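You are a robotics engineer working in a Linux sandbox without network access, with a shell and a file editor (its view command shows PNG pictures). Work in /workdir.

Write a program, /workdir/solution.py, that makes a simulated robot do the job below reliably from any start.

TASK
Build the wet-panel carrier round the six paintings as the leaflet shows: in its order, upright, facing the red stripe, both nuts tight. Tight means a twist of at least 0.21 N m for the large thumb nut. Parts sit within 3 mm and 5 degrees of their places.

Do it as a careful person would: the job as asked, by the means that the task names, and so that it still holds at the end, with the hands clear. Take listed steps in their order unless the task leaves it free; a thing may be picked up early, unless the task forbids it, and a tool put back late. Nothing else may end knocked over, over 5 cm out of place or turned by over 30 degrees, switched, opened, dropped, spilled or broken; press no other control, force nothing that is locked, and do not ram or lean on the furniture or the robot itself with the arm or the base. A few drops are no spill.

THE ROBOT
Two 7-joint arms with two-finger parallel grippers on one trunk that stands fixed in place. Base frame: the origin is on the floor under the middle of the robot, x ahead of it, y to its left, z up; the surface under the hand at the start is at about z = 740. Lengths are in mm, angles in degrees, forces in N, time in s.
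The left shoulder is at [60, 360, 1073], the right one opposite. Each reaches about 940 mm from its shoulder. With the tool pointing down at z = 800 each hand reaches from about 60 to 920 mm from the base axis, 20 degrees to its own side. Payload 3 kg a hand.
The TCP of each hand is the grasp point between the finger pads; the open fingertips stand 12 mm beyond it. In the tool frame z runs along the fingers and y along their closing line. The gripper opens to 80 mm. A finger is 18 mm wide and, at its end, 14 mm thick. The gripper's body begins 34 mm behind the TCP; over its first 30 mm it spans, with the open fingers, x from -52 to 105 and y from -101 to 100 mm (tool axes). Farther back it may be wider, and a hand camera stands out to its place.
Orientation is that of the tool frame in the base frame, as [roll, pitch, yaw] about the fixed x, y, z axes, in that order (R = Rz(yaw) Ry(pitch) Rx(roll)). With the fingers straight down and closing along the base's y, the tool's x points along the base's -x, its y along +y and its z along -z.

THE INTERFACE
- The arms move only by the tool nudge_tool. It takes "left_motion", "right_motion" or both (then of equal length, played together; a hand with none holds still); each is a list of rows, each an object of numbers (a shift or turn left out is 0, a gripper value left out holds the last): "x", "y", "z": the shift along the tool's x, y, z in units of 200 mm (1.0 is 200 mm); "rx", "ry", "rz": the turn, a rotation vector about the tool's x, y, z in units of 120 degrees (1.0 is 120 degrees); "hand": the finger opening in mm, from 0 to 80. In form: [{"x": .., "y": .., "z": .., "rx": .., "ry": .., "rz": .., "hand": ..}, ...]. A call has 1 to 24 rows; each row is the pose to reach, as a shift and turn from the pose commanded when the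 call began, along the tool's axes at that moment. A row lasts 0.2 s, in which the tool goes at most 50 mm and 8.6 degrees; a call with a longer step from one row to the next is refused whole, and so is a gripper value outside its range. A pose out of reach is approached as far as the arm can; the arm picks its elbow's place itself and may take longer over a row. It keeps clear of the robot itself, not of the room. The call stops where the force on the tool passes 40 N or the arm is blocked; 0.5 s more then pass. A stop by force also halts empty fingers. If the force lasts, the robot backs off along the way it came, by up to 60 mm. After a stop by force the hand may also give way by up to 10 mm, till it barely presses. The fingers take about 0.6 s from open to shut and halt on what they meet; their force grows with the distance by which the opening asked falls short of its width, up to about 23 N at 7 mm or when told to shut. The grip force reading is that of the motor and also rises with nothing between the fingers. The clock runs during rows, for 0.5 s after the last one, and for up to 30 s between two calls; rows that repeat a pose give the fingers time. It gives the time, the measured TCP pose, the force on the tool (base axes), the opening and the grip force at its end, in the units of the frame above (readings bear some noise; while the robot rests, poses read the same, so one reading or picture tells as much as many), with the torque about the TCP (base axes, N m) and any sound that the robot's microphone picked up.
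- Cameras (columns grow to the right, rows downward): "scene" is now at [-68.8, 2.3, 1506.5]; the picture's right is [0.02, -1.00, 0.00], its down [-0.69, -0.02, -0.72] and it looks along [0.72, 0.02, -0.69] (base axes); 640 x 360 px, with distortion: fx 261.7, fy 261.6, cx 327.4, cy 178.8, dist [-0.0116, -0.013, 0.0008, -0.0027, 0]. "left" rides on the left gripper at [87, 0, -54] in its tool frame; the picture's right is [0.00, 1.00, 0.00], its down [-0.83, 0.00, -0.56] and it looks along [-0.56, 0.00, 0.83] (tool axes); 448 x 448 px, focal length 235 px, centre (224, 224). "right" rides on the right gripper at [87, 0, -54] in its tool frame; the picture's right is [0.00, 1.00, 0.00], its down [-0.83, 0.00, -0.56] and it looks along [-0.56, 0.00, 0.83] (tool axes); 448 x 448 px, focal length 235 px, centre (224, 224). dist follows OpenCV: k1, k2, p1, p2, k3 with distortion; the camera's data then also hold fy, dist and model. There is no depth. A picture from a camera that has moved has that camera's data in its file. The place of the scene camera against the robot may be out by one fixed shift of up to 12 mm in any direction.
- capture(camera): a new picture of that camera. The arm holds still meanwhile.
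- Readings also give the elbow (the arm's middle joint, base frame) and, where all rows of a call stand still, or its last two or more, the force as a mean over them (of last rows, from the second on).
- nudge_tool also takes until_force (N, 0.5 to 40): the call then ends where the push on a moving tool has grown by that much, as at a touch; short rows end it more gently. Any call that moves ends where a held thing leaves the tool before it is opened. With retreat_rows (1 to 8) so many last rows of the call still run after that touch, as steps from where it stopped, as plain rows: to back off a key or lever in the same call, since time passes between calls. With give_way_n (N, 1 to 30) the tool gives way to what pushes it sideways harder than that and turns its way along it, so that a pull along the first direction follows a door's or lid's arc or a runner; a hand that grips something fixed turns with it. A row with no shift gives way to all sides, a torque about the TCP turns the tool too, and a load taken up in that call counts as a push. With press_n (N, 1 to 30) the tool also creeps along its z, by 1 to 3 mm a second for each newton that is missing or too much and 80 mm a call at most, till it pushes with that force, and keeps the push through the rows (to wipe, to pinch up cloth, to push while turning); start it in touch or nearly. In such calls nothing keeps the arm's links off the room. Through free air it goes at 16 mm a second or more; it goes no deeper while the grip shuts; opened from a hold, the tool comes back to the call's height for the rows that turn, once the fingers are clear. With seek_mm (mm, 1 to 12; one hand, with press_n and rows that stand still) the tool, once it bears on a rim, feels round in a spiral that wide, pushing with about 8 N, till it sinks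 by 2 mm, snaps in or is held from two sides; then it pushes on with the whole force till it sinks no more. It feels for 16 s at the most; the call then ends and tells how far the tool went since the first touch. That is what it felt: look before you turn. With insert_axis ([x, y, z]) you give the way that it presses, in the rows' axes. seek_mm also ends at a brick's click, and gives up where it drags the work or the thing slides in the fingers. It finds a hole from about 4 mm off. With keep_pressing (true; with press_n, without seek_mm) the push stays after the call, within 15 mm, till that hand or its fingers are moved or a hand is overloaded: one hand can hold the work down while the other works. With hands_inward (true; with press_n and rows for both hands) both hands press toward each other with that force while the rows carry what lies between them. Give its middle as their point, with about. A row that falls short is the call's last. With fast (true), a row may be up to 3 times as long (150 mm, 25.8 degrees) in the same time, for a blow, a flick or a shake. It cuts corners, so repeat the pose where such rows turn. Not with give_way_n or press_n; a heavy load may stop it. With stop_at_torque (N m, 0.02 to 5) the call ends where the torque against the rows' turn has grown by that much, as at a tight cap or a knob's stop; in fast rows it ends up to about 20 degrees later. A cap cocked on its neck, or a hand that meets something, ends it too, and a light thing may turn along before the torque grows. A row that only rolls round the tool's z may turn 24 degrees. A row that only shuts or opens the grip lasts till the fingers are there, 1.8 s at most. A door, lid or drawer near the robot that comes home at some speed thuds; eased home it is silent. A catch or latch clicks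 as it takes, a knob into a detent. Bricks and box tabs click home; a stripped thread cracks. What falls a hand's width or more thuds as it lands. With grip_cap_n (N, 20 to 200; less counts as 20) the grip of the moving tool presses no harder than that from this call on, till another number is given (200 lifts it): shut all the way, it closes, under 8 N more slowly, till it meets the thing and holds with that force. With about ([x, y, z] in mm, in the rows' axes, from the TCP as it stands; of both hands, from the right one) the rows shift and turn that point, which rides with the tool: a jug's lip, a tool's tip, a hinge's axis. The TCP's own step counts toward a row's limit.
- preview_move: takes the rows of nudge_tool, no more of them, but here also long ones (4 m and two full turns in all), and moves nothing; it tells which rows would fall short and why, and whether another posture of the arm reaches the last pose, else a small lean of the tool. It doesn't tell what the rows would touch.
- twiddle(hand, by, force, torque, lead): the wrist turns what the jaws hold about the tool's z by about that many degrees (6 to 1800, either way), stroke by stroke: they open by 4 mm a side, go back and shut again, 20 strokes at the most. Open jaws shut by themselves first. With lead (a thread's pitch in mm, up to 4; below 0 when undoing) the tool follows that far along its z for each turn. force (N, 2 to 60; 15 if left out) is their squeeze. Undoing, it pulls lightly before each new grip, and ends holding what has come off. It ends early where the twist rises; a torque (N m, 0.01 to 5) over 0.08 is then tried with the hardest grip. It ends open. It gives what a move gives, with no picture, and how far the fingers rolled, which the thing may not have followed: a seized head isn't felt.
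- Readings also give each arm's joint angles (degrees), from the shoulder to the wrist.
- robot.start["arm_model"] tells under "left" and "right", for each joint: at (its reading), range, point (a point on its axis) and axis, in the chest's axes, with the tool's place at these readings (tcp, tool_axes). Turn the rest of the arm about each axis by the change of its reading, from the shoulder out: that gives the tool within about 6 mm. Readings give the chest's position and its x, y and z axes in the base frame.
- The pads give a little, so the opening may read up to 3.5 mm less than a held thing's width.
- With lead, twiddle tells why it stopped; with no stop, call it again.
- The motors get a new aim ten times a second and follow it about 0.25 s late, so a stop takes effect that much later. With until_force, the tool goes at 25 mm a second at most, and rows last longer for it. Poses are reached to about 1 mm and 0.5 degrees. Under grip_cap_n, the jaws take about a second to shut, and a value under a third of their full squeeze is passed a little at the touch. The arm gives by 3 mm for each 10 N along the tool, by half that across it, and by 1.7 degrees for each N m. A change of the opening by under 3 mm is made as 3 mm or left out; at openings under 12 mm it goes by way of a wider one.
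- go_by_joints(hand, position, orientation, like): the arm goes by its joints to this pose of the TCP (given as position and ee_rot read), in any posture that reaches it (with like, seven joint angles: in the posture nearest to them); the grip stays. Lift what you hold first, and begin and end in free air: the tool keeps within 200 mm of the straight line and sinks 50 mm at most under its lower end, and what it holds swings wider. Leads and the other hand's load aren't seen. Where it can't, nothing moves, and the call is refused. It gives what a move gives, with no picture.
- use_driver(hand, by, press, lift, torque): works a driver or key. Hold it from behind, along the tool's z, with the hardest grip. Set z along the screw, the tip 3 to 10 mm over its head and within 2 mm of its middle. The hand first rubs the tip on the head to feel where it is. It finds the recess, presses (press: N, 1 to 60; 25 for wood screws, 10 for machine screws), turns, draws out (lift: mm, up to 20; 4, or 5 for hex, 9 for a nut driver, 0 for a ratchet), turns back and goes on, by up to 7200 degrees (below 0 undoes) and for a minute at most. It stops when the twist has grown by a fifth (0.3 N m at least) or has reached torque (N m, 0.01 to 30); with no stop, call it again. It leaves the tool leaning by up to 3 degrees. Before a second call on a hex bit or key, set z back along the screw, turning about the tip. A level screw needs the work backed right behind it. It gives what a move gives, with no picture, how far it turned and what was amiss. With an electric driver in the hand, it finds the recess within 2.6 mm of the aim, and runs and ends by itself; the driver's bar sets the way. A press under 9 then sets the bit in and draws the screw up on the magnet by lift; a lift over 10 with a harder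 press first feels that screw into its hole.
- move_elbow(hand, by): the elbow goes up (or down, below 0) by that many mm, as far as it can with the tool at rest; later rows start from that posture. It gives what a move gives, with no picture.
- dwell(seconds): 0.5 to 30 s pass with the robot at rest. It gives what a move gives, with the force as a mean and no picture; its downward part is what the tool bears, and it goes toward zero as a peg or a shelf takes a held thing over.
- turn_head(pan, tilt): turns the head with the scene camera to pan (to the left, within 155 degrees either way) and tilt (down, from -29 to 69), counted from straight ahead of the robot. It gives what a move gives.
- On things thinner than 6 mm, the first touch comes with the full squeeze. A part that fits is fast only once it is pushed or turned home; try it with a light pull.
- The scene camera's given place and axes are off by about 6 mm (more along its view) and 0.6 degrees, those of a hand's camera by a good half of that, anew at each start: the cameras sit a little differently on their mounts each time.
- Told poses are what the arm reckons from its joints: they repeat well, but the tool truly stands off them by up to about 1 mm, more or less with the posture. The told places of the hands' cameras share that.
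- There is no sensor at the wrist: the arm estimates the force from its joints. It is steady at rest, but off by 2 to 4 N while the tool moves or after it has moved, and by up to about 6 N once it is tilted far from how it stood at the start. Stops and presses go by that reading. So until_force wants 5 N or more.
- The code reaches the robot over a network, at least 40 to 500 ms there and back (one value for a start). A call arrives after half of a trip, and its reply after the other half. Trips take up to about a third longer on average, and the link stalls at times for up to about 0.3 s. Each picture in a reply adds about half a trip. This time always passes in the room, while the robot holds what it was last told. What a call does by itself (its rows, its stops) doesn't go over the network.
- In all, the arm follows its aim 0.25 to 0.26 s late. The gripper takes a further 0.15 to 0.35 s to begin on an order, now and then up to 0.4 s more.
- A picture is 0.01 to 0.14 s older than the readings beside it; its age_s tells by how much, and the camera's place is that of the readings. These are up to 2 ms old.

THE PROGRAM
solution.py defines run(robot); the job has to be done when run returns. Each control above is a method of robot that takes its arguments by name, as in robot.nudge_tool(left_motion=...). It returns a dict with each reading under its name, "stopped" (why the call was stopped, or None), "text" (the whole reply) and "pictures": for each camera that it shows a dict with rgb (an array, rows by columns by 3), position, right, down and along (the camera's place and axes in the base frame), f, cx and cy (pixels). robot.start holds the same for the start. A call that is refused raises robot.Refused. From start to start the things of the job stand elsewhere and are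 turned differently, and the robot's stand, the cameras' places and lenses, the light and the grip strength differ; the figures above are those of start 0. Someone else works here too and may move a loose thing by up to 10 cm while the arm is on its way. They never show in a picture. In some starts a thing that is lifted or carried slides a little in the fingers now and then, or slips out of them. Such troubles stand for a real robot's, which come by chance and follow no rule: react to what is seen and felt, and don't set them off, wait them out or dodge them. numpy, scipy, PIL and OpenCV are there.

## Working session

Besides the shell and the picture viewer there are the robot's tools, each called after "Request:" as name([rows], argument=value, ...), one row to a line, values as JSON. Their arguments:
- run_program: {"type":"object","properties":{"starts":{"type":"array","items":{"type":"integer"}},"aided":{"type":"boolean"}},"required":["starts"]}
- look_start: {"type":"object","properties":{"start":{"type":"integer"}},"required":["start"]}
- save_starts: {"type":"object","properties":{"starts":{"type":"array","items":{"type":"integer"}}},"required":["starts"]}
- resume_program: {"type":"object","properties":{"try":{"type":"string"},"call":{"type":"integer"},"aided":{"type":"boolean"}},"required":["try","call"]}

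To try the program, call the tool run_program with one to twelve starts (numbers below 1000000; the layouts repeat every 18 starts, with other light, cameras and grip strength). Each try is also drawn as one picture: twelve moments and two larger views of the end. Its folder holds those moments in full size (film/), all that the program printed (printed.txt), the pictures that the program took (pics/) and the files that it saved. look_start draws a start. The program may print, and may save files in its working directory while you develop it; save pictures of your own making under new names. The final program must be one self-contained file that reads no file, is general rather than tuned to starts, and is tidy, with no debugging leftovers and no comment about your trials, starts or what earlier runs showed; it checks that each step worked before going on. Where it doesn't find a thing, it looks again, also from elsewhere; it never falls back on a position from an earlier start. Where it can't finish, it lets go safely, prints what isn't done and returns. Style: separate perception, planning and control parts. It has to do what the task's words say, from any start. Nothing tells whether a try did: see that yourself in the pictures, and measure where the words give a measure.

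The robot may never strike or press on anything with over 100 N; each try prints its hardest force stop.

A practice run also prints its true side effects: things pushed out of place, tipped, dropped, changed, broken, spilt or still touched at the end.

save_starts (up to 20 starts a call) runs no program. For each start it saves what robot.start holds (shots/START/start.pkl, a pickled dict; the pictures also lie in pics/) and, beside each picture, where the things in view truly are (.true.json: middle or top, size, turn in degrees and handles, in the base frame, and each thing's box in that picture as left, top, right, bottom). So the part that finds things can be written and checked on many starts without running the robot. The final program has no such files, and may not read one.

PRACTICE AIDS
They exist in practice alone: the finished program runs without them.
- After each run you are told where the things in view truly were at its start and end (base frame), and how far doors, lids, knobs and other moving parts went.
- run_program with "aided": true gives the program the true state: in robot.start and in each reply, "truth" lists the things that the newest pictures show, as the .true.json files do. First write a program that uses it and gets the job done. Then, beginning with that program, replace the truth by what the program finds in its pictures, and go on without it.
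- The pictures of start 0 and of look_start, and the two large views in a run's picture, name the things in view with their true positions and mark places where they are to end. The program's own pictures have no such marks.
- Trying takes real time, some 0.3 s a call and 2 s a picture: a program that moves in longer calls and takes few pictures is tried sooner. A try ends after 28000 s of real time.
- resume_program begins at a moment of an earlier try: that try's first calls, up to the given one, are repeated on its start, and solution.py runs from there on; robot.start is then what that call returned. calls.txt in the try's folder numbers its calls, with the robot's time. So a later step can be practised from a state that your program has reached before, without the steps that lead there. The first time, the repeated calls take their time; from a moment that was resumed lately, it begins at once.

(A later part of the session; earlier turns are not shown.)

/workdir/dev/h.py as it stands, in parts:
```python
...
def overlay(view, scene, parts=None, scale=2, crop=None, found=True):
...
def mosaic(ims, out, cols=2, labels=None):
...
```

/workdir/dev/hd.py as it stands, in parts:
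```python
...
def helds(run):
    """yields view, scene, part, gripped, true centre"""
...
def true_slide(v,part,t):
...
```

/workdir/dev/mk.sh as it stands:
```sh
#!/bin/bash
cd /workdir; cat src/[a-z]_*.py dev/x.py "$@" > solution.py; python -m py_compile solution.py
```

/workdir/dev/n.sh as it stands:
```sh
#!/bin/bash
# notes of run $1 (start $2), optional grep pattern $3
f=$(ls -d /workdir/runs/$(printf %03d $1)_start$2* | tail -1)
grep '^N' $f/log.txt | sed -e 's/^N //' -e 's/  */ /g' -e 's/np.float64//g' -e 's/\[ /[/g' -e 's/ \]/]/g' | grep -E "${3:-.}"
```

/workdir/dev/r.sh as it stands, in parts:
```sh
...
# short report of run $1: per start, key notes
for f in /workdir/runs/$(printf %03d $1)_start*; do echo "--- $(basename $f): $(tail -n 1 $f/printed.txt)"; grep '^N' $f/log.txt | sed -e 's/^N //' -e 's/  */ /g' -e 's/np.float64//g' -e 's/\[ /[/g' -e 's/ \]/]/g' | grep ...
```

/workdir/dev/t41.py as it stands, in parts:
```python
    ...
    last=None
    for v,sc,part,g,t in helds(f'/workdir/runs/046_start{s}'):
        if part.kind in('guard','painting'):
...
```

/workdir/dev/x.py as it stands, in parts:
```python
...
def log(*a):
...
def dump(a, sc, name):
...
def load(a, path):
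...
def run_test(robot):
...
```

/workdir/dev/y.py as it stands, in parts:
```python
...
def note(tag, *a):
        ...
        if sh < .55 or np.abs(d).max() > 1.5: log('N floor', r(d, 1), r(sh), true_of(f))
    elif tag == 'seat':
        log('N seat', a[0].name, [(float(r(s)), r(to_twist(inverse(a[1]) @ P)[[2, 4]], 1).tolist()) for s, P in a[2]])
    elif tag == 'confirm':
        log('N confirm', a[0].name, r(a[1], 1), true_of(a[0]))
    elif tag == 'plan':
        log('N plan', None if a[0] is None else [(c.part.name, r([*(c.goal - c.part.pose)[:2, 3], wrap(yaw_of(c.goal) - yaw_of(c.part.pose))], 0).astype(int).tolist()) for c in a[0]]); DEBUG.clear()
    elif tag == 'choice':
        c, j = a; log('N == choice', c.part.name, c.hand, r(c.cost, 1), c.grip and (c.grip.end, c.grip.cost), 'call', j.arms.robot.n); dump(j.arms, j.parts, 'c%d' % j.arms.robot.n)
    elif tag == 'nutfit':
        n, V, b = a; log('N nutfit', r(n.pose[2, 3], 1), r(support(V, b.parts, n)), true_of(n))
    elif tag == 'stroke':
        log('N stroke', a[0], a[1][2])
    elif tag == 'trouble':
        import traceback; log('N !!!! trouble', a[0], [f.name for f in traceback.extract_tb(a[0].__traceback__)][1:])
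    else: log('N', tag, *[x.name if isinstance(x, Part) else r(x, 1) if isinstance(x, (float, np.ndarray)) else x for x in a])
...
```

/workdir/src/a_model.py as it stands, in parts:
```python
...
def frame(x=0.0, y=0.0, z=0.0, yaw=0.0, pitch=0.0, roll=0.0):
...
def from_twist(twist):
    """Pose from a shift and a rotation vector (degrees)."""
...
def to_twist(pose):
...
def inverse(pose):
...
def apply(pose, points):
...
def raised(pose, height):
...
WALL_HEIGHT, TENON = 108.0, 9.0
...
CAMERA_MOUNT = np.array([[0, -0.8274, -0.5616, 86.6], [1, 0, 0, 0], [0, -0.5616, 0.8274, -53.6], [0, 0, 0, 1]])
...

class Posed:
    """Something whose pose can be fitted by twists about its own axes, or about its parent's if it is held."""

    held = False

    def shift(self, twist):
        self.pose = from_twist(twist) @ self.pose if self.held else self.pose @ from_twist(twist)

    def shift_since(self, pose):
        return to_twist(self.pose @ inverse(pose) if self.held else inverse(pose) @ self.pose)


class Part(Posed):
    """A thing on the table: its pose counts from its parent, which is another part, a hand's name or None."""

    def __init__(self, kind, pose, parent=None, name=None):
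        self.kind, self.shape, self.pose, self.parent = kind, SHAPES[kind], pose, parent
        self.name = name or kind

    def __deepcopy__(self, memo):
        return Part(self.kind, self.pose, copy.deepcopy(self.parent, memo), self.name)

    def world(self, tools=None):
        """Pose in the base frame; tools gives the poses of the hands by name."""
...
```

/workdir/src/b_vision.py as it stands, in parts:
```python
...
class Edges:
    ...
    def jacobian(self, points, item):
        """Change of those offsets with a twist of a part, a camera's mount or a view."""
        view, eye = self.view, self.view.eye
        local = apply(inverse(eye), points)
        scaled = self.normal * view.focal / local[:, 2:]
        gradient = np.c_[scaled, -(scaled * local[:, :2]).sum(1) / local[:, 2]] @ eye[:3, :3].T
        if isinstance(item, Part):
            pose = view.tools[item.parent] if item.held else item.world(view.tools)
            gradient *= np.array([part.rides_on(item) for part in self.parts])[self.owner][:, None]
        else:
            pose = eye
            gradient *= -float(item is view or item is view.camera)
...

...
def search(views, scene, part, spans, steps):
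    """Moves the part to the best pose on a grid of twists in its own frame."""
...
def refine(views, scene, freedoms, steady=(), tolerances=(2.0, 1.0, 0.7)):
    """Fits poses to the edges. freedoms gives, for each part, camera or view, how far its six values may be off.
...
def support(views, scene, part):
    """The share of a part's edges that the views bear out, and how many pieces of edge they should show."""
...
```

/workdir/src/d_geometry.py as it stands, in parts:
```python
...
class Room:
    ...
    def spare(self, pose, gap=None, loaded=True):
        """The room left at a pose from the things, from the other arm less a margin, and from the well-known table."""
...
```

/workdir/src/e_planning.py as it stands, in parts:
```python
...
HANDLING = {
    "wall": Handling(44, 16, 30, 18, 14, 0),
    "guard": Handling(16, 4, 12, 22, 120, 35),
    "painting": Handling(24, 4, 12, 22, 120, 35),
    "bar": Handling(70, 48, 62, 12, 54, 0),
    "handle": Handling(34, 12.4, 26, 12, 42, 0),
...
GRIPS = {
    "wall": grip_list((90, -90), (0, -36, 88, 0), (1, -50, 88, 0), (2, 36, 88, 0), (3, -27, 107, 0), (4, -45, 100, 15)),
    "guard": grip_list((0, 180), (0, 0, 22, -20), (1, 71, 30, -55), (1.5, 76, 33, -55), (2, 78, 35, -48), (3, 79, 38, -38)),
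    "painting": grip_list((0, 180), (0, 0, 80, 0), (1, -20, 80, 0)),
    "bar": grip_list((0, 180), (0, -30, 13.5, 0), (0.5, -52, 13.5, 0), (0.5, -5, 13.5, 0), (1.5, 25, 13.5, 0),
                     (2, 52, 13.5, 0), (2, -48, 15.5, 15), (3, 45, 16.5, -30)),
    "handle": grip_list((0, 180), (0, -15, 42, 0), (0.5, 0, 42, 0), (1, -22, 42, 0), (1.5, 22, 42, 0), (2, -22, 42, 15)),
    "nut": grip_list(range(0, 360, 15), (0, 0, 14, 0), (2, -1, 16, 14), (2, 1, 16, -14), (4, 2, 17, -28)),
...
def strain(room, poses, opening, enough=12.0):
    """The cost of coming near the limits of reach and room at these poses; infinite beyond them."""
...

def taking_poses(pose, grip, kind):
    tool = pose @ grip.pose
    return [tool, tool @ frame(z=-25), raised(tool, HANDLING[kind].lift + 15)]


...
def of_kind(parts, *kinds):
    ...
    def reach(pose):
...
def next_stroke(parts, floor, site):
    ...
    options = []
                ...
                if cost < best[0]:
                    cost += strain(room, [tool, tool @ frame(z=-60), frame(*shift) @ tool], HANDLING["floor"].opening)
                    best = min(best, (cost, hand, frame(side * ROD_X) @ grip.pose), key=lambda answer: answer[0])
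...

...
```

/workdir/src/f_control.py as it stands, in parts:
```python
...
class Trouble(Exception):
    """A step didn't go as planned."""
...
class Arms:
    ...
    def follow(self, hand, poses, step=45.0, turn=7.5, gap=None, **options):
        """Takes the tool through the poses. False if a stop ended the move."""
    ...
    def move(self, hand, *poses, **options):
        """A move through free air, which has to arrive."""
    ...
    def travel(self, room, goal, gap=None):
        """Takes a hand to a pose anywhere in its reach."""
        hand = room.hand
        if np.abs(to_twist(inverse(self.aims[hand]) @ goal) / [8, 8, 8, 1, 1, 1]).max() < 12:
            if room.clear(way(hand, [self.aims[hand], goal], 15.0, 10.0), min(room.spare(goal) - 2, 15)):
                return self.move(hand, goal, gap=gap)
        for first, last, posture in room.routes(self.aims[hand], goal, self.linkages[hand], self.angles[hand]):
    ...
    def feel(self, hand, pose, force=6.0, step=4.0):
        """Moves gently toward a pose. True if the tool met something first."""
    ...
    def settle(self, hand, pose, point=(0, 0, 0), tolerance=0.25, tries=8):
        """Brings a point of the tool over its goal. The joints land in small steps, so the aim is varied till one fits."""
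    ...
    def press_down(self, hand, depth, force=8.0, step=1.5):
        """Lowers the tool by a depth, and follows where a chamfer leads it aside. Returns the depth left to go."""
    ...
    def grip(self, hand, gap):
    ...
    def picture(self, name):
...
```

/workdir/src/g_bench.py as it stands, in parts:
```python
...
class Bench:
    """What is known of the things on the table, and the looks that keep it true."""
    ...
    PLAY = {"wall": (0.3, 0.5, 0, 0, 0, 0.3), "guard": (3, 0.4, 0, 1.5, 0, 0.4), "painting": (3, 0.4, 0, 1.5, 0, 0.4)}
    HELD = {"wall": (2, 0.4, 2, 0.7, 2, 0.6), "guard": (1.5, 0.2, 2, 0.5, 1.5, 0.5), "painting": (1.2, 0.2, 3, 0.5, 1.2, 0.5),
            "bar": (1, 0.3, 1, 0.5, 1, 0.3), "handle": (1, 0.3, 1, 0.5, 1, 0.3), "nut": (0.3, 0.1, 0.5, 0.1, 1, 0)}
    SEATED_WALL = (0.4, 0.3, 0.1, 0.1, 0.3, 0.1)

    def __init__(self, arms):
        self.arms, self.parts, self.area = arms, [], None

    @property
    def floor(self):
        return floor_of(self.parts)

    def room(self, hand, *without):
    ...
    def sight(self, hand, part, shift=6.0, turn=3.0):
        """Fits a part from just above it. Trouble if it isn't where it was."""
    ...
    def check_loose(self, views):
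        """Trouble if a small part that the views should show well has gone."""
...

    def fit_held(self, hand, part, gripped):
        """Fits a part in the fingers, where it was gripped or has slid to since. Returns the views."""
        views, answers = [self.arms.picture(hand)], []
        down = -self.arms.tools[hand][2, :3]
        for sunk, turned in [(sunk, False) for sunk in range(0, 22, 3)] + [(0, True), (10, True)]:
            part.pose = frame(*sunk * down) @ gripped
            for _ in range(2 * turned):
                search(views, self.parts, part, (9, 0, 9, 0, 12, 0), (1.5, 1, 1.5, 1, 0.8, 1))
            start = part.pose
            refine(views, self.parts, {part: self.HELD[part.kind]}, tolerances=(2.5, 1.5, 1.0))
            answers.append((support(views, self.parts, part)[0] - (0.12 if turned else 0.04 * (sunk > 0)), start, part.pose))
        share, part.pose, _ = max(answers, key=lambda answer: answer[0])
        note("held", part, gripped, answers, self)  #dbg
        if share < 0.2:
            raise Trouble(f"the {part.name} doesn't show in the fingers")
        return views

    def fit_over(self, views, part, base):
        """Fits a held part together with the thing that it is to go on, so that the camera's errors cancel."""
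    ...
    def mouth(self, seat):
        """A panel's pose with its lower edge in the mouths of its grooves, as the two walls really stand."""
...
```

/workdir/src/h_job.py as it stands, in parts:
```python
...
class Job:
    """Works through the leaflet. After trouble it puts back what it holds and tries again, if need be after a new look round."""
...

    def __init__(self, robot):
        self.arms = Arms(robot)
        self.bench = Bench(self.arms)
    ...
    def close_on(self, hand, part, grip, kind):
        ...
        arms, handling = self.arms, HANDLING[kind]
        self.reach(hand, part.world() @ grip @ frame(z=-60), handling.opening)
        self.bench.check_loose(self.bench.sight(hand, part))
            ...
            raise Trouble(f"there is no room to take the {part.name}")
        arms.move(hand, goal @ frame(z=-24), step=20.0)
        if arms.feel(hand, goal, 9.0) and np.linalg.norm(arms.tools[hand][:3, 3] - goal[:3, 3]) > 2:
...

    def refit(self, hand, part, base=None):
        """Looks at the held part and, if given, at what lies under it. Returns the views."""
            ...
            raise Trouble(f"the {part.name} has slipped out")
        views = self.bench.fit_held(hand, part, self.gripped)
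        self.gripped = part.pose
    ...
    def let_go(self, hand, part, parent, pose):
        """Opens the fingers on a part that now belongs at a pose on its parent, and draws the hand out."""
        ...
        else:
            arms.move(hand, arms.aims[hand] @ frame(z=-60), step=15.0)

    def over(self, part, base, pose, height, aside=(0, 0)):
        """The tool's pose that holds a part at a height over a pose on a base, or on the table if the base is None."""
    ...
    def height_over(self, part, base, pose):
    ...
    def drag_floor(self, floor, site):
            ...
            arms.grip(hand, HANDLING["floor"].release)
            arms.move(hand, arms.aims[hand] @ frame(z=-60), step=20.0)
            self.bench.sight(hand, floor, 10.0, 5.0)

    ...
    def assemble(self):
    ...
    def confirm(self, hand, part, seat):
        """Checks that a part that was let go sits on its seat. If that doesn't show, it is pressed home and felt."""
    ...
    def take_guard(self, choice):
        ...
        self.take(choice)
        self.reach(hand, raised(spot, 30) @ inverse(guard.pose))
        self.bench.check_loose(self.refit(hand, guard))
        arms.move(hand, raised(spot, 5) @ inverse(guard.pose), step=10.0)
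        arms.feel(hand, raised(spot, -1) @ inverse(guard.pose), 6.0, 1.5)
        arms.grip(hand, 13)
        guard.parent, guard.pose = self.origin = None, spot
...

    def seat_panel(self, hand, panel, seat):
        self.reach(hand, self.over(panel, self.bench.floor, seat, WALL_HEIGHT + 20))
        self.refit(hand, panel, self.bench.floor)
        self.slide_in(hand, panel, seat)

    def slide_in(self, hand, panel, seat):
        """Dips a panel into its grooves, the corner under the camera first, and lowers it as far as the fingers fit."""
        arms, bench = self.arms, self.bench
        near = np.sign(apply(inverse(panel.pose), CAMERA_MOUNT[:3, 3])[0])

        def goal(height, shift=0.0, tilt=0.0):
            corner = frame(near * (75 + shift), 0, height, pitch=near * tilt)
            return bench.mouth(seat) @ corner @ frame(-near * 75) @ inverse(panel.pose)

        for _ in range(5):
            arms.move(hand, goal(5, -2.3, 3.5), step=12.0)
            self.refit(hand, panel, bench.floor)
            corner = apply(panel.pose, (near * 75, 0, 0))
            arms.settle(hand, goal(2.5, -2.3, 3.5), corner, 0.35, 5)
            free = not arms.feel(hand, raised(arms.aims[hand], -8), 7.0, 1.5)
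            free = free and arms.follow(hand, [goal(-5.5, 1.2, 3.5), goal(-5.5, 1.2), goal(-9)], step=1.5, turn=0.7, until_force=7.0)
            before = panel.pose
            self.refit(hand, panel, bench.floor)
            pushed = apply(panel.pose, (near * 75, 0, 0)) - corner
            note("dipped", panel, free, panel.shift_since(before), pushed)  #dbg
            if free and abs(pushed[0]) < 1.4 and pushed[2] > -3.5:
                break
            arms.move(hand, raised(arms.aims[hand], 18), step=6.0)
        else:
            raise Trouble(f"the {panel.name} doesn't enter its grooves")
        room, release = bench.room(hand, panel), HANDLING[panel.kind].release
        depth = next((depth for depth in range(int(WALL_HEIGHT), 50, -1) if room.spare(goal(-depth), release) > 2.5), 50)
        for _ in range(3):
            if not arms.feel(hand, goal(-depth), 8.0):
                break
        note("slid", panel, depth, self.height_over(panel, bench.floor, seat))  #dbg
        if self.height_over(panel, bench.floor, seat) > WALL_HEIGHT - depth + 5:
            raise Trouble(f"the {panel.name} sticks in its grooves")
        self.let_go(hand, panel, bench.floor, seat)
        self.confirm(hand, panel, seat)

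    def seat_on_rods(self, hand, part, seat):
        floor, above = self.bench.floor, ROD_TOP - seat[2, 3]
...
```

```bash
cd /workdir && f=runs/046_start117/log.txt; n=$(grep -n "right hand was stopped on its way" $f | head -1 | cut -d: -f1); sed -n "$((n-32)),$((n+12))p" $f | grep -v "^      " | sed -e 's/  */ /g' -e 's/ M \[[^]]*\]//' -e "s/{'like[^}]*}//" | cut -c1-200; for s in 111 115 122; do grep -B3 "^  #.*passed\|^  #.*40 N" runs/046_start$s/log.txt | sed -e 's/  */ /g' -e 's/ M \[[^]]*\]//' -e "s/{'like[^}]*}//" | cut -c1-200 | head -5; done
```

```text
N held guard k 5 [0.62 0.68] [-4. 13.9 0.1] T d[ 0.5 -0.3 14.2] yaw -0.3 tilt 3
N over guard [-0. -0. -0.1 -0.1 0. 0. ] 0.74 base [-0. 0.2 -0.1] T d[ 0.6 -0.1 14.7] yaw -0.2 tilt 3
 #363 nudge l 1 [600.4, 31.9, 906.7] [-179.9, -16.6, 88.7] F [-1.4, 0.0, -2.2] gap 4.0 q [ 34 30 1 100 -16 61 -47] t 620.5 
 #364 nudge l 1 [599.4, 31.2, 908.1] [-179.9, -16.6, 88.7] F [-1.3, -0.3, -1.3] gap 4.0 q [ 34 30 1 100 -16 61 -47] t 621.6 
 #365 nudge l 1 [599.6, 31.4, 907.2] [-179.9, -16.6, 88.7] F [-1.3, -0.3, -0.8] gap 4.0 q [ 34 30 1 100 -16 61 -47] t 622.7 
 #366 nudge l 1 [599.9, 31.4, 908.5] [-179.9, -16.6, 88.7] F [-0.5, -0.2, -1.2] gap 4.0 q [ 34 30 1 100 -16 61 -47] t 623.9 
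 #367 nudge l 6 {'until_force': 7.0} [600.5, 32.2, 899.8] [-179.9, -16.6, 88.7] F [-0.8, -0.4, 1.1] gap 4.0 q [ 34 31 1 100 -16 60 -47] t 626.0 
 #368 nudge l 12 {'until_force': 7.0} [600.0, 32.3, 890.6] [180.0, -19.7, 88.8] F [-0.8, 1.0, 0.4] gap 4.0 q [ 35 33 0 98 -18 62 -45] t 629.4 
 #370 capture left shot 72
N hold guard k 0 [0.68 0.68] [ 0. -0.9 0.3] T d[-0.2 -0.9 14.3] yaw 0.2 tilt 0
N over guard [-0. -0. -0.1 -0.1 0. 0.1] 0.65 base [-0. 0.1 0. ] T d[-0.1 -1.1 15.1] yaw 0.3 tilt 0
N dipped guard True [ 0. -0. 0. 0. 0. 0.] [0. 0. 0.]
 #371 nudge l 22 {'until_force': 8.0} [600.1, 31.9, 882.7] [-179.9, -19.7, 88.8] F [-0.8, 0.2, -1.0] gap 4.0 q [ 35 33 0 98 -19 61 -45] t 633.7 stopped in row 5 (left hand): the force on the tool chan
 #372 nudge l 22 {'until_force': 8.0} [600.1, 31.6, 882.6] [-179.9, -19.7, 88.8] F [-0.2, 0.3, -1.3] gap 4.0 q [ 35 34 0 98 -19 61 -45] t 635.2 stopped in row 3 (left hand): the force on the tool chan
 #373 nudge l 22 {'until_force': 8.0} [599.8, 31.8, 796.2] [180.0, -19.7, 88.8] F [0.2, 0.9, 0.5] gap 4.0 q [ 35 42 0 97 -20 54 -42] t 640.5 
 #374 nudge l 1 {'until_force': 8.0} [599.8, 31.7, 791.5] [-179.9, -19.7, 88.8] F [-0.4, 0.2, 0.3] gap 4.0 q [ 35 43 0 97 -20 53 -42] t 641.7 
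N slid guard 108 -0.4
 #375 nudge l 1 [599.8, 31.6, 791.8] [180.0, -19.7, 88.8] F [-0.4, 0.3, 0.4] gap 12.0 q [ 35 43 0 97 -20 53 -42] t 643.2 
 #376 nudge l 9 [599.6, 32.2, 915.8] [180.0, -19.6, 88.8] F [0.0, -0.1, -0.5] gap 12.0 q [ 34 30 1 98 -19 64 -46] t 645.9 
 #378 capture left shot 73
N seat guard [(0.87, [0.1, 0.0]), (0.77, [0.3, 4.0]), (0.8, [20.0, 1.0])]
N confirm guard 0.2 T d[ 0.7 -1.8 0. ] yaw 0.4 tilt 0
N == choice guard right 3.2 (180, 1.5) call 378
=== dump c378 at call 378
N perch [ 462.1 -330.9] -77.0
 #379 go_by l 0  [329.8, 619.6, 1099.9] [180.0, 0.0, 180.0] F [-0.9, 0.2, -1.5] gap 12.0 q [-42 -32 -1 146 -1 66 -43] t 651.8 
 #380 nudge l 1 [330.2, 619.5, 1099.9] [180.0, 0.0, 179.9] F [-0.9, 0.1, -1.5] gap 12.0 q [-42 -32 -1 146 -1 66 -43] t 653.0 
 #381 go_by r 0  [535.3, -165.5, 892.2] [179.7, -54.8, -76.5] F [-1.8, -2.0, 0.7] gap 80.0 q [ 38 24 0 119 -50 75 -35] t 656.6 
 #382 nudge r 2 [535.0, -166.0, 827.5] [-179.6, -54.7, -77.5] F [-2.9, -1.8, 2.1] gap 16.0 q [ 37 32 0 117 -52 71 -30] t 658.1 stopped in row 2 (right hand): the force on the tool passed its limit at 
N !!!! trouble the right hand was stopped on its way ['assemble', 'take_guard', 'take', 'close_on', 'reach', 'travel', 'move']
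 #383 nudge l 1 [329.9, 619.6, 1100.0] [180.0, 0.0, 179.9] F [0.7, -0.6, -3.3] gap 22.0 q [-42 -32 -1 146 -1 66 -43] t 659.6 
 #384 nudge r 1 [535.3, -166.1, 827.8] [-179.9, -54.8, -77.4] F [-2.3, -0.9, 0.5] gap 30.8 q [ 37 32 0 117 -52 71 -30] t 661.2 
 #385 nudge r 4 {'until_force': 20.0} [535.5, -166.3, 858.6] [-179.9, -54.8, -77.4] F [-1.4, -2.6, 0.4] gap 30.8 q [ 37 28 0 118 -51 73 -32] t 663.3 
N == choice guard right 3.2 (180, 1.5) call 385
=== dump c385 at call 385
N perch [ 462.1 -330.9] -77.0
 #386 nudge r 2 [537.3, -164.3, 819.7] [-175.7, -52.2, -80.9] F [-0.7, -5.5, 21.4] gap 16.0 q [ 37 32 0 118 -52 68 -27] t 664.9 
N !!!! trouble the right hand fell short ['assemble', 'take_guard', 'take', 'close_on', 'reach', 'travel', 'move']
 #387 nudge l 1 [329.1, 619.9, 1100.3] [180.0, 0.0, 179.9] F [0.7, -0.3, -2.0] gap 32.0 q [-42 -32 -2 146 -1 66 -43] t 666.4 
 #388 nudge r 1 [537.4, -164.3, 819.4] [-176.0, -51.9, -80.5] F [-2.0, -5.1, 21.1] gap 25.8 q [ 36 32 0 118 -52 67 -27] t 668.0 
 #389 nudge r 4 {'until_force': 20.0} [535.8, -165.2, 843.1] [179.4, -55.3, -76.5] F [-2.1, -1.8, -1.0] gap 25.8 q [ 37 31 0 117 -52 73 -31] t 670.1 
 #390 nudge r 1 [536.4, -165.9, 883.2] [179.5, -55.3, -76.5] F [-2.6, -0.3, 1.3] gap 25.8 q [ 37 26 0 118 -51 75 -34] t 671.3 
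 #66 nudge l 1 [471.7, 315.3, 806.2] [179.8, -0.3, 88.4] F [0.3, 0.1, -1.9] gap 11.5 q [ 6 12 0 153 -1 14 -84] t 109.7 
 #68 capture left shot 14
N held handle k 0 [0.17 0.17] [-0.1 0.6 0.1] T d[17. -0.5 23.9] yaw 0.7 tilt 105
 #69 nudge l 17 {'until_force': 8.0} [471.6, 315.4, 752.6] [179.9, -0.3, 88.4] F [1.4, 0.4, -0.9] gap 11.5 q [ 6 23 0 150 -2 6 -84] t 114.6 stopped in row 16 (left hand): the force on the tool passed 
 #65 nudge l 1 [495.7, 213.4, 805.9] [-179.8, -0.2, 95.0] F [0.9, 1.6, -0.2] gap 12.1 q [ 12 17 6 144 -6 19 -62] t 122.0 
 #67 capture left shot 14
N held handle k 1 [0.15 0.15] [-0.3 2.8 -0.3] T d[15.3 1.9 12.4] yaw 0.2 tilt 58
 #68 nudge l 17 {'until_force': 8.0} [495.4, 213.4, 752.3] [-179.8, -0.2, 94.9] F [1.2, 1.3, -0.1] gap 12.1 q [ 13 26 4 142 -9 12 -60] t 127.7 stopped in row 16 (left hand): the force on the tool pass
N sight handle base [-0.6 -0.9 -0.1] own [ 0.86 65.66] T d[-0.8 -1.4 1.3] yaw 0.1 tilt 0
 #446 nudge l 2 [423.1, 374.7, 805.6] [179.9, 0.0, 123.1] F [-1.1, 1.8, -0.2] gap 33.9 q [ -2 8 0 162 0 10 -59] t 606.2 
 #447 nudge l 7 {'until_force': 9.0} [423.9, 374.5, 781.8] [179.9, 0.0, 123.1] F [-1.0, 2.4, -0.2] gap 33.9 q [ -2 13 0 161 -1 6 -58] t 608.2 
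 #448 nudge l 1 [423.8, 374.2, 783.0] [179.9, 0.0, 122.6] F [-1.2, 2.2, -0.5] gap 11.8 q [ -3 13 0 161 -1 6 -59] t 609.3 stopped in row 1 (left hand): the force on the tool passed its limit at 40 N (t
```

```bash
cd /workdir && python - <<'E'
import re
def sub(path, old, new, count=1):
    s = open(path).read()
    assert s.count(old) >= 1, (path, old)
    if count == 1: assert s.count(old) == 1, (path, old, s.count(old))
    open(path, 'w').write(s.replace(old, new))

sub('src/e_planning.py', '(0, -15, 42, 0), (0.5, 0, 42, 0), (1, -22, 42, 0), (1.5, 22, 42, 0), (2, -22, 42, 15)',
    '(0, -15, 46, 0), (0.5, 0, 46, 0), (1, -22, 46, 0), (1.5, 22, 46, 0), (2, -22, 46, 15)')
sub('src/e_planning.py', '(0, 0, 22, -20), (1, 71, 30, -55), (1.5, 76, 33, -55)', '(0, 0, 22, -20), (1.5, 76, 33, -55)')
sub('src/e_planning.py', '''def taking_poses(pose, grip, kind):''', '''def backed(tool):
    """The pose from which a hand looks before it takes a thing, and to which it draws back afterwards."""
    return raised(tool @ frame(z=-25), 35)


def taking_poses(pose, grip, kind):''')
sub('src/e_planning.py', 'strain(room, [tool, tool @ frame(z=-60), frame(*shift) @ tool]', 'strain(room, [tool, backed(tool), frame(*shift) @ tool]')

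j = 'src/h_job.py'
sub(j, 'self.reach(hand, part.world() @ grip @ frame(z=-60), handling.opening)', 'self.reach(hand, backed(part.world() @ grip), handling.opening)')
sub(j, 'arms.move(hand, goal @ frame(z=-24), step=20.0)', 'arms.move(hand, goal @ frame(z=-25), step=20.0)')
sub(j, '''            arms.move(hand, arms.aims[hand] @ frame(z=-60), step=15.0)
''', '''            self.back_off(hand)

    def back_off(self, hand):
        start = self.arms.aims[hand]
        self.arms.move(hand, start @ frame(z=-25), backed(start), step=15.0)
''')
sub(j, '''            arms.move(hand, arms.aims[hand] @ frame(z=-60), step=20.0)
            self.bench.sight(hand, floor''', '''            self.back_off(hand)
            self.bench.sight(hand, floor''')
sub(j, '''        arms.move(hand, arms.aims[hand] @ frame(z=-60), step=20.0)
        self.bench.sight(hand, choice.part''', '''        self.back_off(hand)
        self.bench.sight(hand, choice.part''')

s = open(j).read()
a, b = s.index('    def seat_panel('), s.index('    def seat_on_rods(')
s = s[:a] + '''    def seat_panel(self, hand, panel, seat):
        floor = self.bench.floor
        self.reach(hand, self.over(panel, floor, seat, WALL_HEIGHT + 35, (0, -9 * np.sign(seat[1, 3]))))
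        for _ in range(5):
            self.refit(hand, panel, floor)
            self.level(hand, panel, seat)
            if self.dip(hand, panel, seat):
                self.slide_down(hand, panel, seat)
                self.let_go(hand, panel, floor, seat)
                return self.confirm(hand, panel, seat)
            self.arms.move(hand, raised(self.arms.aims[hand], 45), step=6.0)
        raise Trouble(f"the {panel.name} doesn't enter its grooves")

    def level(self, hand, panel, seat):
        """Rests a panel on the walls' tops beside its grooves. That sets it level and tells how low it hangs in the fingers."""
        arms = self.arms
        rest = self.bench.mouth(seat) @ frame(y=-9 * np.sign(seat[1, 3] * seat[0, 0]))
        arms.move(hand, raised(rest, 30) @ inverse(panel.pose), step=10.0)
        arms.press_down(hand, 42, 6.0, 2.0)
        pose = panel.world(arms.tools)
        note("level", panel, pose[2, 3] - rest[2, 3], self)  #dbg
        self.gripped = panel.pose = inverse(arms.tools[hand]) @ raised(pose, rest[2, 3] - pose[2, 3])
        arms.move(hand, raised(arms.aims[hand], 7), step=7.0)

    def dip(self, hand, panel, seat):
        """Dips a panel into its grooves, the corner under the camera first. True if it went in."""
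        arms, bench = self.arms, self.bench
        near = np.sign(apply(inverse(panel.pose), CAMERA_MOUNT[:3, 3])[0])

        def goal(height, shift=0.0, tilt=0.0):
            corner = frame(near * (75 + shift), 0, height, pitch=near * tilt)
            return bench.mouth(seat) @ corner @ frame(-near * 75) @ inverse(panel.pose)

        arms.move(hand, goal(6, -2.3, 3.5), step=12.0)
        self.refit(hand, panel, bench.floor)
        corner = apply(panel.pose, (near * 75, 0, 0))
        arms.settle(hand, goal(2.5, -2.3, 3.5), corner, 0.35, 5)
        depth = 20 if panel.kind == "guard" else 9
        free = not arms.feel(hand, raised(arms.aims[hand], -8), 7.0, 1.5)
        free = free and arms.follow(hand, [goal(-5.5, 1.2, 3.5), goal(-5.5, 1.2), goal(-depth)], step=1.5, turn=0.7, until_force=7.0)
        self.refit(hand, panel, bench.floor)
        pushed = apply(panel.pose, (near * 75, 0, 0)) - corner
        note("dipped", panel, free, pushed)  #dbg
        return free and abs(pushed[0]) < 1.4 and abs(pushed[2]) < 3.5

    def slide_down(self, hand, panel, seat):
        """Lowers a panel in its grooves as far as the fingers fit."""
        arms, room = self.arms, self.bench.room(hand, panel)
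        top = self.bench.mouth(seat) @ inverse(panel.pose)
        depth = next((depth for depth in range(int(WALL_HEIGHT), 50, -1)
                      if room.spare(raised(top, -depth), HANDLING[panel.kind].release) > 2.5), 50)
        for _ in range(3):
            if not arms.feel(hand, raised(top, -depth), 8.0):
                break
        note("slid", panel, depth, self.height_over(panel, self.bench.floor, seat))  #dbg
        if arms.tools[hand][2, 3] > top[2, 3] - depth + 5:
            raise Trouble(f"the {panel.name} sticks in its grooves")

''' + s[b:]
open(j, 'w').write(s)

g = 'src/g_bench.py'
s = open(g).read()
a, b = s.index('    def fit_held('), s.index('    def fit_over(')
s = s[:a] + '''    def fit_held(self, hand, part, gripped):
        """Fits a part in the fingers, where it was gripped or has slid to since. Returns the views."""
        views, answers = [self.arms.picture(hand)], []
        down = -self.arms.tools[hand][2, :3]
        for sunk, spans, doubt in self.SLIDES.get(part.kind, self.SLIDES[None]):
            part.pose = frame(*sunk * down) @ gripped
            for _ in range(2 * any(spans)):
                search(views, self.parts, part, spans, (0.75, 1, 1.5, 1, 0.8, 1))
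            start = part.pose
            refine(views, self.parts, {part: self.HELD[part.kind]}, tolerances=(2.5, 1.5, 1.0))
            answers.append((support(views, self.parts, part)[0] - doubt, start, part.pose))
        share, part.pose, _ = max(answers, key=lambda answer: answer[0])
        note("held", part, gripped, answers, self)  #dbg
        if share < 0.2:
            raise Trouble(f"the {part.name} doesn't show in the fingers")
        return views

''' + s[b:]
a, b = s.index('    HELD = {'), s.index('    SEATED_WALL')
s = s[:a] + '''    HELD = {"wall": (2, 0.4, 2, 0.7, 2, 0.6), "guard": (2, 0.2, 0.3, 0.5, 0.3, 0.5), "painting": (1.2, 0.2, 1, 0.5, 0.8, 0.5),
            "bar": (1, 0.3, 1, 0.5, 1, 0.3), "handle": (1, 0.3, 1, 0.5, 1, 0.3), "nut": (0.3, 0.1, 0.5, 0.1, 1, 0)}
''' + s[b:]
s = s.replace('''    SEATED_WALL = (0.4, 0.3, 0.1, 0.1, 0.3, 0.1)
''', '''    SEATED_WALL = (0.4, 0.3, 0.1, 0.1, 0.3, 0.1)
    # Ways in which a held part may have slid: how far down, how far round that to search, and how much better
    # a fit has to be for it to be believed. A panel is seen edge-on, so that its slides are easily mistaken.
    STILL, SHIFTED, TURNED = (0,) * 6, (12, 0, 0, 0, 0, 0), (9, 0, 9, 0, 12, 0)
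    SLIDES = {None: [(0, STILL, 0), *zip(range(3, 22, 3), [STILL] * 7, [0.04] * 7), (0, TURNED, 0.12), (10, TURNED, 0.12)],
              "guard": [(0, STILL, 0), (0, SHIFTED, 0.05), (0, TURNED, 0.35)],
              "painting": [(0, STILL, 0), *zip(range(4, 29, 3), [STILL] * 9, [0.15] * 9), (0, SHIFTED, 0.1),
                           (0, TURNED, 0.25), (12, TURNED, 0.25)]}
''')
open(g, 'w').write(s)

sub('src/f_control.py', '''        hand = room.hand
        if np.abs(''', '''        hand = room.hand
        if room.spare(goal, gap) < 0:
            raise Trouble(f"there is no room for the {hand} hand")
        if np.abs(''')
E
cat > dev/t44.py <<'E'
from hd import *
# replay fit_held offline from the nominal in-hand pose
class A: pass
def replay(v,sc,part,g):
    a=A(); a.picture=lambda h:v; a.tools=v.tools; b=Bench(a); b.parts=sc; res=[]
    import h as H
    H.note=lambda tag,*x: res.append(x[2])
    try: b.fit_held(part.parent,part,g)
    except Trouble as e: pass
    return res[0]
for s in sys.argv[1:]:
    n=0
    for v,sc,part,g,t in helds(f'/workdir/runs/046_start{s}'):
        if t is None or part.kind not in('guard','painting'): continue
        nominal=min(GRIPS[part.kind],key=lambda G:np.abs(inverse(G.pose)-g).max()); g=part.pose=inverse(nominal.pose)
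        d=true_slide(v,part,t); ans=replay(v,sc,part,g); k=int(np.argmax([a[0] for a in ans])); part.pose=ans[k][2]; n+=1
        e=true_slide(v,part,t)
        if k or np.abs(e).max()>2.5 or ans[0][0]<.45: print(s,v.tag,part.name,nominal.cost,'true',d,t['tilt'],'k',k,np.round([a[0] for a in ans[:1]+ans[-3:]],2),'err',e)
    print(s,n)
E
cd dev; for s in 110 113 114 116 117 122 123 124 125; do python t44.py $s > ../tmp/o$s.txt 2>&1 & done; wait; cat ../tmp/o1{10,13,14,16,17,22,23,24,25}.txt | sed -e 's/  */ /g'
```

```text
Still running in the background as job /tmp/bash_jobs.1000/06d88fcd12aa (pid 8391).
```

```bash
nproc; uptime; cat /workdir/dev/par.sh; cat /workdir/tmp/o1{10,13,14,16,17,22,23,24,25}.txt | sed -e 's/  */ /g' | head -40
```

```text
2
 11:28:36 up  7:11,  0 users,  load average: 9.65, 9.27, 5.80
#!/bin/bash
cd /workdir/dev; export OMP_NUM_THREADS=1 OPENBLAS_NUM_THREADS=1
python "$@" 0 1 2 3 4 5 6 7 8 > ../tmp/o1 2>&1 &
python "$@" 9 10 11 12 13 14 15 16 17 > ../tmp/o2 2>&1; wait; cat ../tmp/o1 ../tmp/o2
110 228 guard 1.5 true [-1.37 0.25 0.36] 0 k 1 [0.82 0.82 0.83 0.56] err [-14.83 0.61 19.54]
110 9
```

```bash
kill -- -$(cat /tmp/bash_jobs.1000/06d88fcd12aa/pid); cd /workdir && cat > dev/ed.py <<'E'
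def sub(path, old, new, count=1):
    path = '/workdir/src/' + path
    s = open(path).read()
    assert s.count(old) == count, (path, old, s.count(old))
    open(path, 'w').write(s.replace(old, new))
def between(path, start, end, new):
    path = '/workdir/src/' + path
    s = open(path).read(); a = s.index(start); b = s.index(end, a) if end else len(s)
    open(path, 'w').write(s[:a] + new + s[b:])
E
cd dev && python - <<'E'
from ed import *
between('a_model.py', 'class Posed:', 'class Part(', '''class Posed:
    """Something whose pose can be fitted by twists about its own axes, or about the pads if it is held."""

    held = False

    def shift(self, twist):
        if self.held:
            self.pose = pads(self.pose) @ from_twist(twist) @ inverse(pads(self.pose)) @ self.pose
        else:
            self.pose = self.pose @ from_twist(twist)

    def shift_since(self, pose):
        return to_twist(inverse(pads(pose)) @ self.pose @ inverse(pose) @ pads(pose) if self.held else inverse(pose) @ self.pose)


def pads(pose):
    """The tool's frame, turned about the closing line till its z points to the foot of a part held at this pose."""
    return frame(pitch=np.degrees(np.arctan2(-pose[0, 2], -pose[2, 2])))


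''')
sub('b_vision.py', 'pose = view.tools[item.parent] if item.held', 'pose = view.tools[item.parent] @ pads(item.pose) if item.held')
sub('h_job.py', '''        self.reach(hand, raised(spot, 30) @ inverse(guard.pose))
        self.bench.check_loose(self.refit(hand, guard))
        arms.move(hand, raised(spot, 5) @ inverse(guard.pose), step=10.0)
        arms.feel(hand, raised(spot, -1) @ inverse(guard.pose), 6.0, 1.5)
''', '''        self.reach(hand, raised(spot, 25) @ choice.grip.pose)
        self.bench.check_loose(self.refit(hand, guard))
        arms.press_down(hand, 26, 6.0, 2.0)
''')
E
cat > two.sh <<'E'
#!/bin/bash
# two.sh script args... : splits the args over two single-threaded processes
cd /workdir/dev; export OMP_NUM_THREADS=1 OPENBLAS_NUM_THREADS=1; s=$1; shift; a=("$@"); n=$(( (${#a[@]}+1)/2 ))
python $s "${a[@]:0:$n}" > ../tmp/o1 2>&1 &
python $s "${a[@]:$n}" > ../tmp/o2 2>&1; wait; cat ../tmp/o1 ../tmp/o2 | sed -e 's/  */ /g' -e 's/\[ /[/g' -e 's/ \]/]/g'
E
chmod +x two.sh; time ./two.sh t44.py 113 116 123 124
```

```text
113 36
116 344 blue painting 0 true [-0.13 -0.32 -1.07] 0 k 10 [0.75 0.8 0.54 0.47] err [-0.32 -0.66 -0.65]
116 400 yellow painting 0 true [0.27 0.12 -0.93] 0 k 10 [0.78 0.84 0.54 0.53] err [0.1 -0.12 -0.37]
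116 38
123 333 yellow painting 0 true [-0.5 -0.71 -23.34] 0 k 6 [0.56 0.29 0.18 0.18] err [0.68 -1.42 -5.05]
123 338 yellow painting 0 true [-1. 0.17 -23.3] 0 k 8 [0.55 0.25 0.24 0.05] err [0.03 -1.09 -0.92]
123 341 yellow painting 0 true [-0.83 -0.03 -23.02] 4 k 7 [0.54 0.37 0.13 0.11] err [0.56 -1.01 -1.38]
123 346 yellow painting 0 true [-1.45 0.63 -23.59] 1 k 8 [0.7 0.33 0.06 0.17] err [-0.58 -0.81 -1.34]
123 394 red painting 0 true [1.1 -0.78 -0.72] 0 k 3 [0.49 0.16 0.14 0.25] err [0.51 -1.53 9.08]
123 36
124 142 guard 0 true [-1.71 -0.27 -1.24] 0 k 1 [0.75 0.75 0.76 0.39] err [-0.58 -0.33 -1.19]
124 36bash: kill: (-8391) - No such process

real	0m21.421s
user	0m39.396s
sys	0m0.946s
```

```bash
cd /workdir/dev && python - <<'E'
from ed import *
between('g_bench.py', '    STILL, SHIFTED, TURNED', '\n    def __init__', '''    STILL, SHIFTED, TURNED = (0,) * 6, (12, 0, 0, 0, 0, 0), (9, 0, 9, 0, 12, 0)
    LEVELLED = [(0, STILL, 0), (0, SHIFTED, 0.05)]
    SLIDES = {None: [(0, STILL, 0), *zip(range(3, 22, 3), [STILL] * 7, [0.04] * 7), (0, TURNED, 0.12), (10, TURNED, 0.12)],
              "guard": [*LEVELLED, (0, TURNED, 0.35)],
              "painting": [*LEVELLED, *zip(range(4, 29, 3), [STILL] * 9, [0.15] * 9), (0, TURNED, 0.25), (12, TURNED, 0.25)]}
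''')
sub('g_bench.py', 'def fit_held(self, hand, part, gripped):', 'def fit_held(self, hand, part, gripped, levelled=False):')
sub('g_bench.py', 'in self.SLIDES.get(part.kind, self.SLIDES[None]):', 'in self.LEVELLED if levelled else self.SLIDES.get(part.kind, self.SLIDES[None]):')
sub('h_job.py', 'def refit(self, hand, part, base=None):', 'def refit(self, hand, part, base=None, levelled=False):')
sub('h_job.py', 'self.bench.fit_held(hand, part, self.gripped)', 'self.bench.fit_held(hand, part, self.gripped, levelled)')
sub('h_job.py', '''        arms.move(hand, goal(6, -2.3, 3.5), step=12.0)
        self.refit(hand, panel, bench.floor)''', '''        arms.move(hand, goal(6, -2.3, 3.5), step=12.0)
        self.refit(hand, panel, bench.floor, levelled=True)''')
s=open('y.py').read()
s=s.replace("    elif tag == 'nutfit':","    elif tag == 'level':\n        log('N level', a[0].name, r(a[1], 1))\n    elif tag == 'nutfit':")
s=s.replace("dump(j.arms, j.parts, 'c%d' % j.arms.robot.n)","dump(j.arms, j.parts, 'c%d' % j.arms.robot.n); pickle.dump(j.bench.area, open('area.pkl', 'wb'))")
open('y.py','w').write(s)
E
cat > cont.py <<'E'
# continue the job from a dumped state: STATE is set by the file that follows
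def resumed(robot, path, area=None):
    job = Job(robot); job.bench.parts = load(job.arms, path); job.prepared = True
    import os
    f = os.path.dirname(path) + '/area.pkl'
    job.bench.area = pickle.load(open(f, 'rb')) if os.path.exists(f) else np.array(area, float)
    for rack in of_kind(job.parts, 'rack'): job.homes[rack] = rack.pose
    return job
def run(robot): run_test(robot)
E
grep -h "N == choice" ../runs/046_start117/log.txt | head -5
cat > e50.py <<'E'
def test(robot):
    job = resumed(robot, '/workdir/runs/046_start117/c%d.pkl' % CALL, [[420, -600], [900, 600]])
    n = [0]; nc = next_choice
    def limited(*a):
        n[0] += 1
        if n[0] > 3: raise SystemExit
        return nc(*a)
    globals()['next_choice'] = limited
    try: job.assemble()
    except SystemExit: pass
E
```

```text
N == choice wall left 0.3 (90, 0) call 52
N == choice wall right 0.3 (90, 0) call 80
N == choice guard left 3.2 (180, 1.5) call 109
N == choice guard left 0.3 (0, 0) call 179
N == choice guard left 0.3 (0, 0) call 296
```

```bash
cd /workdir && echo "CALL = 109" >> dev/e50.py && dev/mk.sh dev/y.py dev/cont.py dev/e50.py
```

```text
(no output)
```

Request:
resume_program(try="046_start117", call=109, aided=true)

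```text
start 117: the program ran to its end; ended at 458 s after 135 calls; force stops 0; side effects: none; picture: runs/047_start117/film.png
truly, at the start (base frame, mm): carrier floor middle [662.0, 31.0, 816.0], turned -91.0 degrees; grooved end wall middle [565.0, 448.0, 805.0], turned -97.0 degrees; plywood guard middle [529.0, 310.0, 763.0], turned -102.0 degrees; grooved end wall middle [575.0, -429.0, 805.0], turned 72.0 degrees; plywood guard middle [564.0, -289.0, 763.0], turned -77.0 degrees; landscape painting middle [661.0, -267.0, 795.0], turned -77.0 degrees; landscape painting middle [568.0, 301.0, 795.0], turned -102.0 degrees; landscape painting middle [720.0, -253.0, 795.0], turned -77.0 degrees; landscape painting middle [685.0, 276.0, 795.0], turned -102.0 degrees; landscape painting middle [603.0, -280.0, 795.0], turned -77.0 degrees; landscape painting middle [627.0, 289.0, 795.0], turned -102.0 degrees; clamping bar middle [491.0, -45.0, 746.0], turned 111.0 degrees; carrying handle middle [453.0, 239.0, 767.0], turned -88.0 degrees; large thumb nut middle [478.0, -205.0, 747.0], turned 178.0 degrees; large thumb nut middle [776.0, -386.0, 747.0], turned -111.0 degrees; slotted drying block middle [607.0, 293.0, 750.0], turned -102.0 degrees
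truly, at the end (base frame, mm): carrier floor middle [662.0, 31.0, 816.0], turned -91.0 degrees; grooved end wall middle [660.0, -47.0, 804.0], turned 89.0 degrees; plywood guard middle [599.0, 33.0, 773.0], turned -91.0 degrees; grooved end wall middle [664.0, 109.0, 804.0], turned -91.0 degrees; plywood guard middle [725.0, 29.0, 773.0], turned -91.0 degrees; landscape painting middle [706.0, 31.0, 805.0], turned -91.0 degrees; landscape painting middle [568.0, 301.0, 795.0], turned -102.0 degrees; landscape painting middle [720.0, -253.0, 795.0], turned -77.0 degrees; landscape painting middle [685.0, 276.0, 795.0], turned -102.0 degrees; landscape painting middle [603.0, -280.0, 795.0], turned -77.0 degrees; landscape painting middle [627.0, 289.0, 795.0], turned -102.0 degrees; clamping bar middle [491.0, -45.0, 746.0], turned 111.0 degrees; carrying handle middle [453.0, 239.0, 767.0], turned -88.0 degrees; large thumb nut middle [478.0, -205.0, 747.0], turned 178.0 degrees; large thumb nut middle [776.0, -386.0, 747.0], turned -111.0 degrees; leaflet middle [986.0, 89.0, 873.0], turned -103.0 degrees
```

```bash
cd /workdir && dev/n.sh 47 117 "hold|held|over|level|dipped|slid|confirm|trouble" | cut -c1-150; f=runs/047_start117/log.txt; n=$(grep -n "N level" $f | head -1 | cut -d: -f1); sed -n "$((n-7)),$((n+3))p" $f | grep -v "^      " | sed -e 's/  */ /g' -e 's/ M \[[^]]*\]//' -e 's/ q \[[^]]*\]//' | cut -c1-170
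```

```text
hold guard k 0 [0.93 0.93] [-0.2 -0.3 -0.] T d[0.3 -0. 0.1] yaw 0.2 tilt 0
hold guard k 0 [0.97 0.97] [-0.2 -0.2 -0.] T d[0.5 0.7 -0.2] yaw 0.4 tilt 0
hold guard k 0 [0.83 0.83] [-0.2 -0. -0.] T d[0.7 1.1 0.6] yaw -0.3 tilt 0
hold guard k 0 [0.51 0.51] [1.7 0.6 0.] T d[0.3 1.6 1.2] yaw 0.5 tilt 0
over guard [1.8 0. 0. 0. -0. 0.4] 0.51 base [0.1 0.3 0.] T d[0.3 1.6 1.2] yaw 0.7 tilt 0
level guard -0.8
hold guard k 0 [0.54 0.54] [-0.3 -0.1 -0.] T d[0.4 1.9 0.2] yaw 0.2 tilt 3
over guard [-0.2 0.1 0. 0.1 -0. -0.] 0.52 base [0. 0.5 0.] T d[0.3 2. 0.2] yaw 0.3 tilt 3
hold guard k 0 [0.69 0.69] [-1.3 -0.4 -0.] T d[0.6 0.5 0.5] yaw -0.2 tilt 0
over guard [-1.2 0. 0. 0.1 -0. -0.2] 0.71 base [-0.1 0.3 -0.2] T d[0.5 0.7 0.4] yaw -0.3 tilt 0
dipped guard True [-0.9 -0.2 -0.3]
slid guard 93 15.6
confirm guard 0.0 T d[0.5 0.4 0.] yaw 0.6 tilt 0
hold guard k 0 [0.92 0.92] [0.1 0.2 -0.1] T d[1.1 -0.8 0.2] yaw 0.0 tilt 0
hold guard k 0 [0.95 0.95] [-0.8 -1.1 -0.1] T d[-0.1 0.2 0.4] yaw 0.1 tilt 0
hold guard k 0 [0.91 0.91] [-0.9 -0.4 0.1] T d[-0.3 0.1 1.3] yaw 0.1 tilt 0
hold guard k 0 [0.8 0.8] [-1. -0.3 -0.] T d[0.4 -0.1 1.3] yaw -0.6 tilt 0
over guard [-0.9 0. 0. -0.1 -0. -0.1] 0.77 base [-0.5 -0.1 0.1] T d[0.4 -0.2 1.2] yaw -0.6 tilt 0
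level guard -0.7
hold guard k 0 [0.74 0.74] [-0.5 -0.1 -0.1] T d[1.1 0.7 0.1] yaw 0.3 tilt 4
over guard [-0.5 0. 0. 0.1 -0. 0.1] 0.78 base [-0.1 -0.2 0.] T d[1.1 0.7 0.] yaw 0.4 tilt 4
hold guard k 0 [0.8 0.8] [-0.3 -0.1 -0.1] T d[0.7 -0.3 0.6] yaw 0.4 tilt 0
over guard [-0.2 0. 0. 0. -0. 0.1] 0.82 base [0.4 -0.3 -0.2] T d[0.8 -0.4 0.5] yaw 0.3 tilt 0
dipped guard True [0.2 0. 0.1]
slid guard 92 15.3
confirm guard -0.2 T d[0.8 -0.6 0.] yaw 0.3 tilt 0
hold purple painting k 0 [0.95 0.95] [-0.6 0.7 0.1] T d[0.2 -0.1 1.] yaw -0.1 tilt 0
hold purple painting k 0 [0.97 0.97] [-0.8 1.1 0.2] T d[0.1 0.2 0.9] yaw 0.1 tilt 0
over purple painting [-0.7 0. 0.7 -0.1 0.2 -0.] 0.97 base [-0.2 -0.3 -0.] T d[0.3 0.1 0.5] yaw 0.1 tilt 0
level purple painting -0.7
hold purple painting k 0 [0.97 0.97] [-0.1 0.9 -0.] T d[0.5 0.4 0.8] yaw 0.1 tilt 4
over purple painting [-0.1 0. 0.8 -0. -0. -0.] 0.97 base [-0.1 -0.3 0.] T d[0.7 0.4 0.7] yaw 0.1 tilt 4
hold purple painting k 0 [0.96 0.96] [-0.1 0.8 -0.1] T d[1. 0.3 1.4] yaw 0.4 tilt 0
over purple painting [-0.2 0. 0.2 0. -0.3 -0.1] 0.98 base [-0.1 -0.3 -0.] T d[1.2 0.5 0.8] yaw 0.3 tilt 0
dipped purple painting True [-0.5 -0.1 -0.2]
slid purple painting 108 0.8
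confirm purple painting -0.7 T d[-0. 0.8 0.] yaw 0.4 tilt 0
N over guard [ 1.8 0. 0. 0. -0. 0.4] 0.51 base [0.1 0.3 0. ] T d[0.3 1.6 1.2] yaw 0.7 tilt 0
 #33 nudge l 1 [607.1, 33.5, 915.1] [179.9, -20.1, -91.3] F [-0.6, -0.9, -0.8] gap 4.0 t 269.8 
 #34 nudge l 21 {'until_force': 6.0} [607.7, 33.5, 884.2] [179.9, -20.1, -91.3] F [-0.7, 0.1, -0.9] gap 4.0 t 274.4 stopped in row 18 (left hand): the force on the tool c
 #35 nudge l 1 [607.7, 33.5, 884.1] [179.9, -20.1, -91.3] F [-0.6, 0.2, -1.0] gap 4.0 t 275.5 
 #36 nudge l 6 {'until_force': 6.0} [607.7, 33.4, 884.2] [179.9, -20.1, -91.3] F [-0.5, 0.0, -1.4] gap 4.0 t 277.1 stopped in row 3 (left hand): the force on the tool cha
N level guard -0.8
 #37 nudge l 2 [607.5, 33.6, 890.6] [179.9, -20.1, -91.3] F [-0.9, -0.1, -0.9] gap 4.0 t 278.4 
 #38 nudge l 1 [598.8, 35.4, 895.3] [179.9, -16.7, -90.9] F [-0.1, -0.3, 0.1] gap 4.0 t 279.7 
 #40 capture left shot 5
```

```bash
cd /workdir/dev && cat > t45.py <<'E'
from hd import *
ims=[];L=[]
for n,(v,sc,part,g,t) in enumerate(helds(f'/workdir/runs/047_start117')):
    if n in (2,3,4,5):
        part.pose=inverse(GRIPS['guard'][0].pose) if abs(inverse(GRIPS['guard'][0].pose)-g).max()<10 and (inverse(GRIPS['guard'][0].pose)[:3,:3]*g[:3,:3]).sum()>2.9 else inverse(GRIPS['guard'][1].pose)
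        ims.append(overlay(v,sc,[part],5,(190,250,260,360))); L.append(v.tag)
mosaic(ims,'/workdir/tmp/m1.png',4,L)
E
python t45.py
```

```text
(no output)
```

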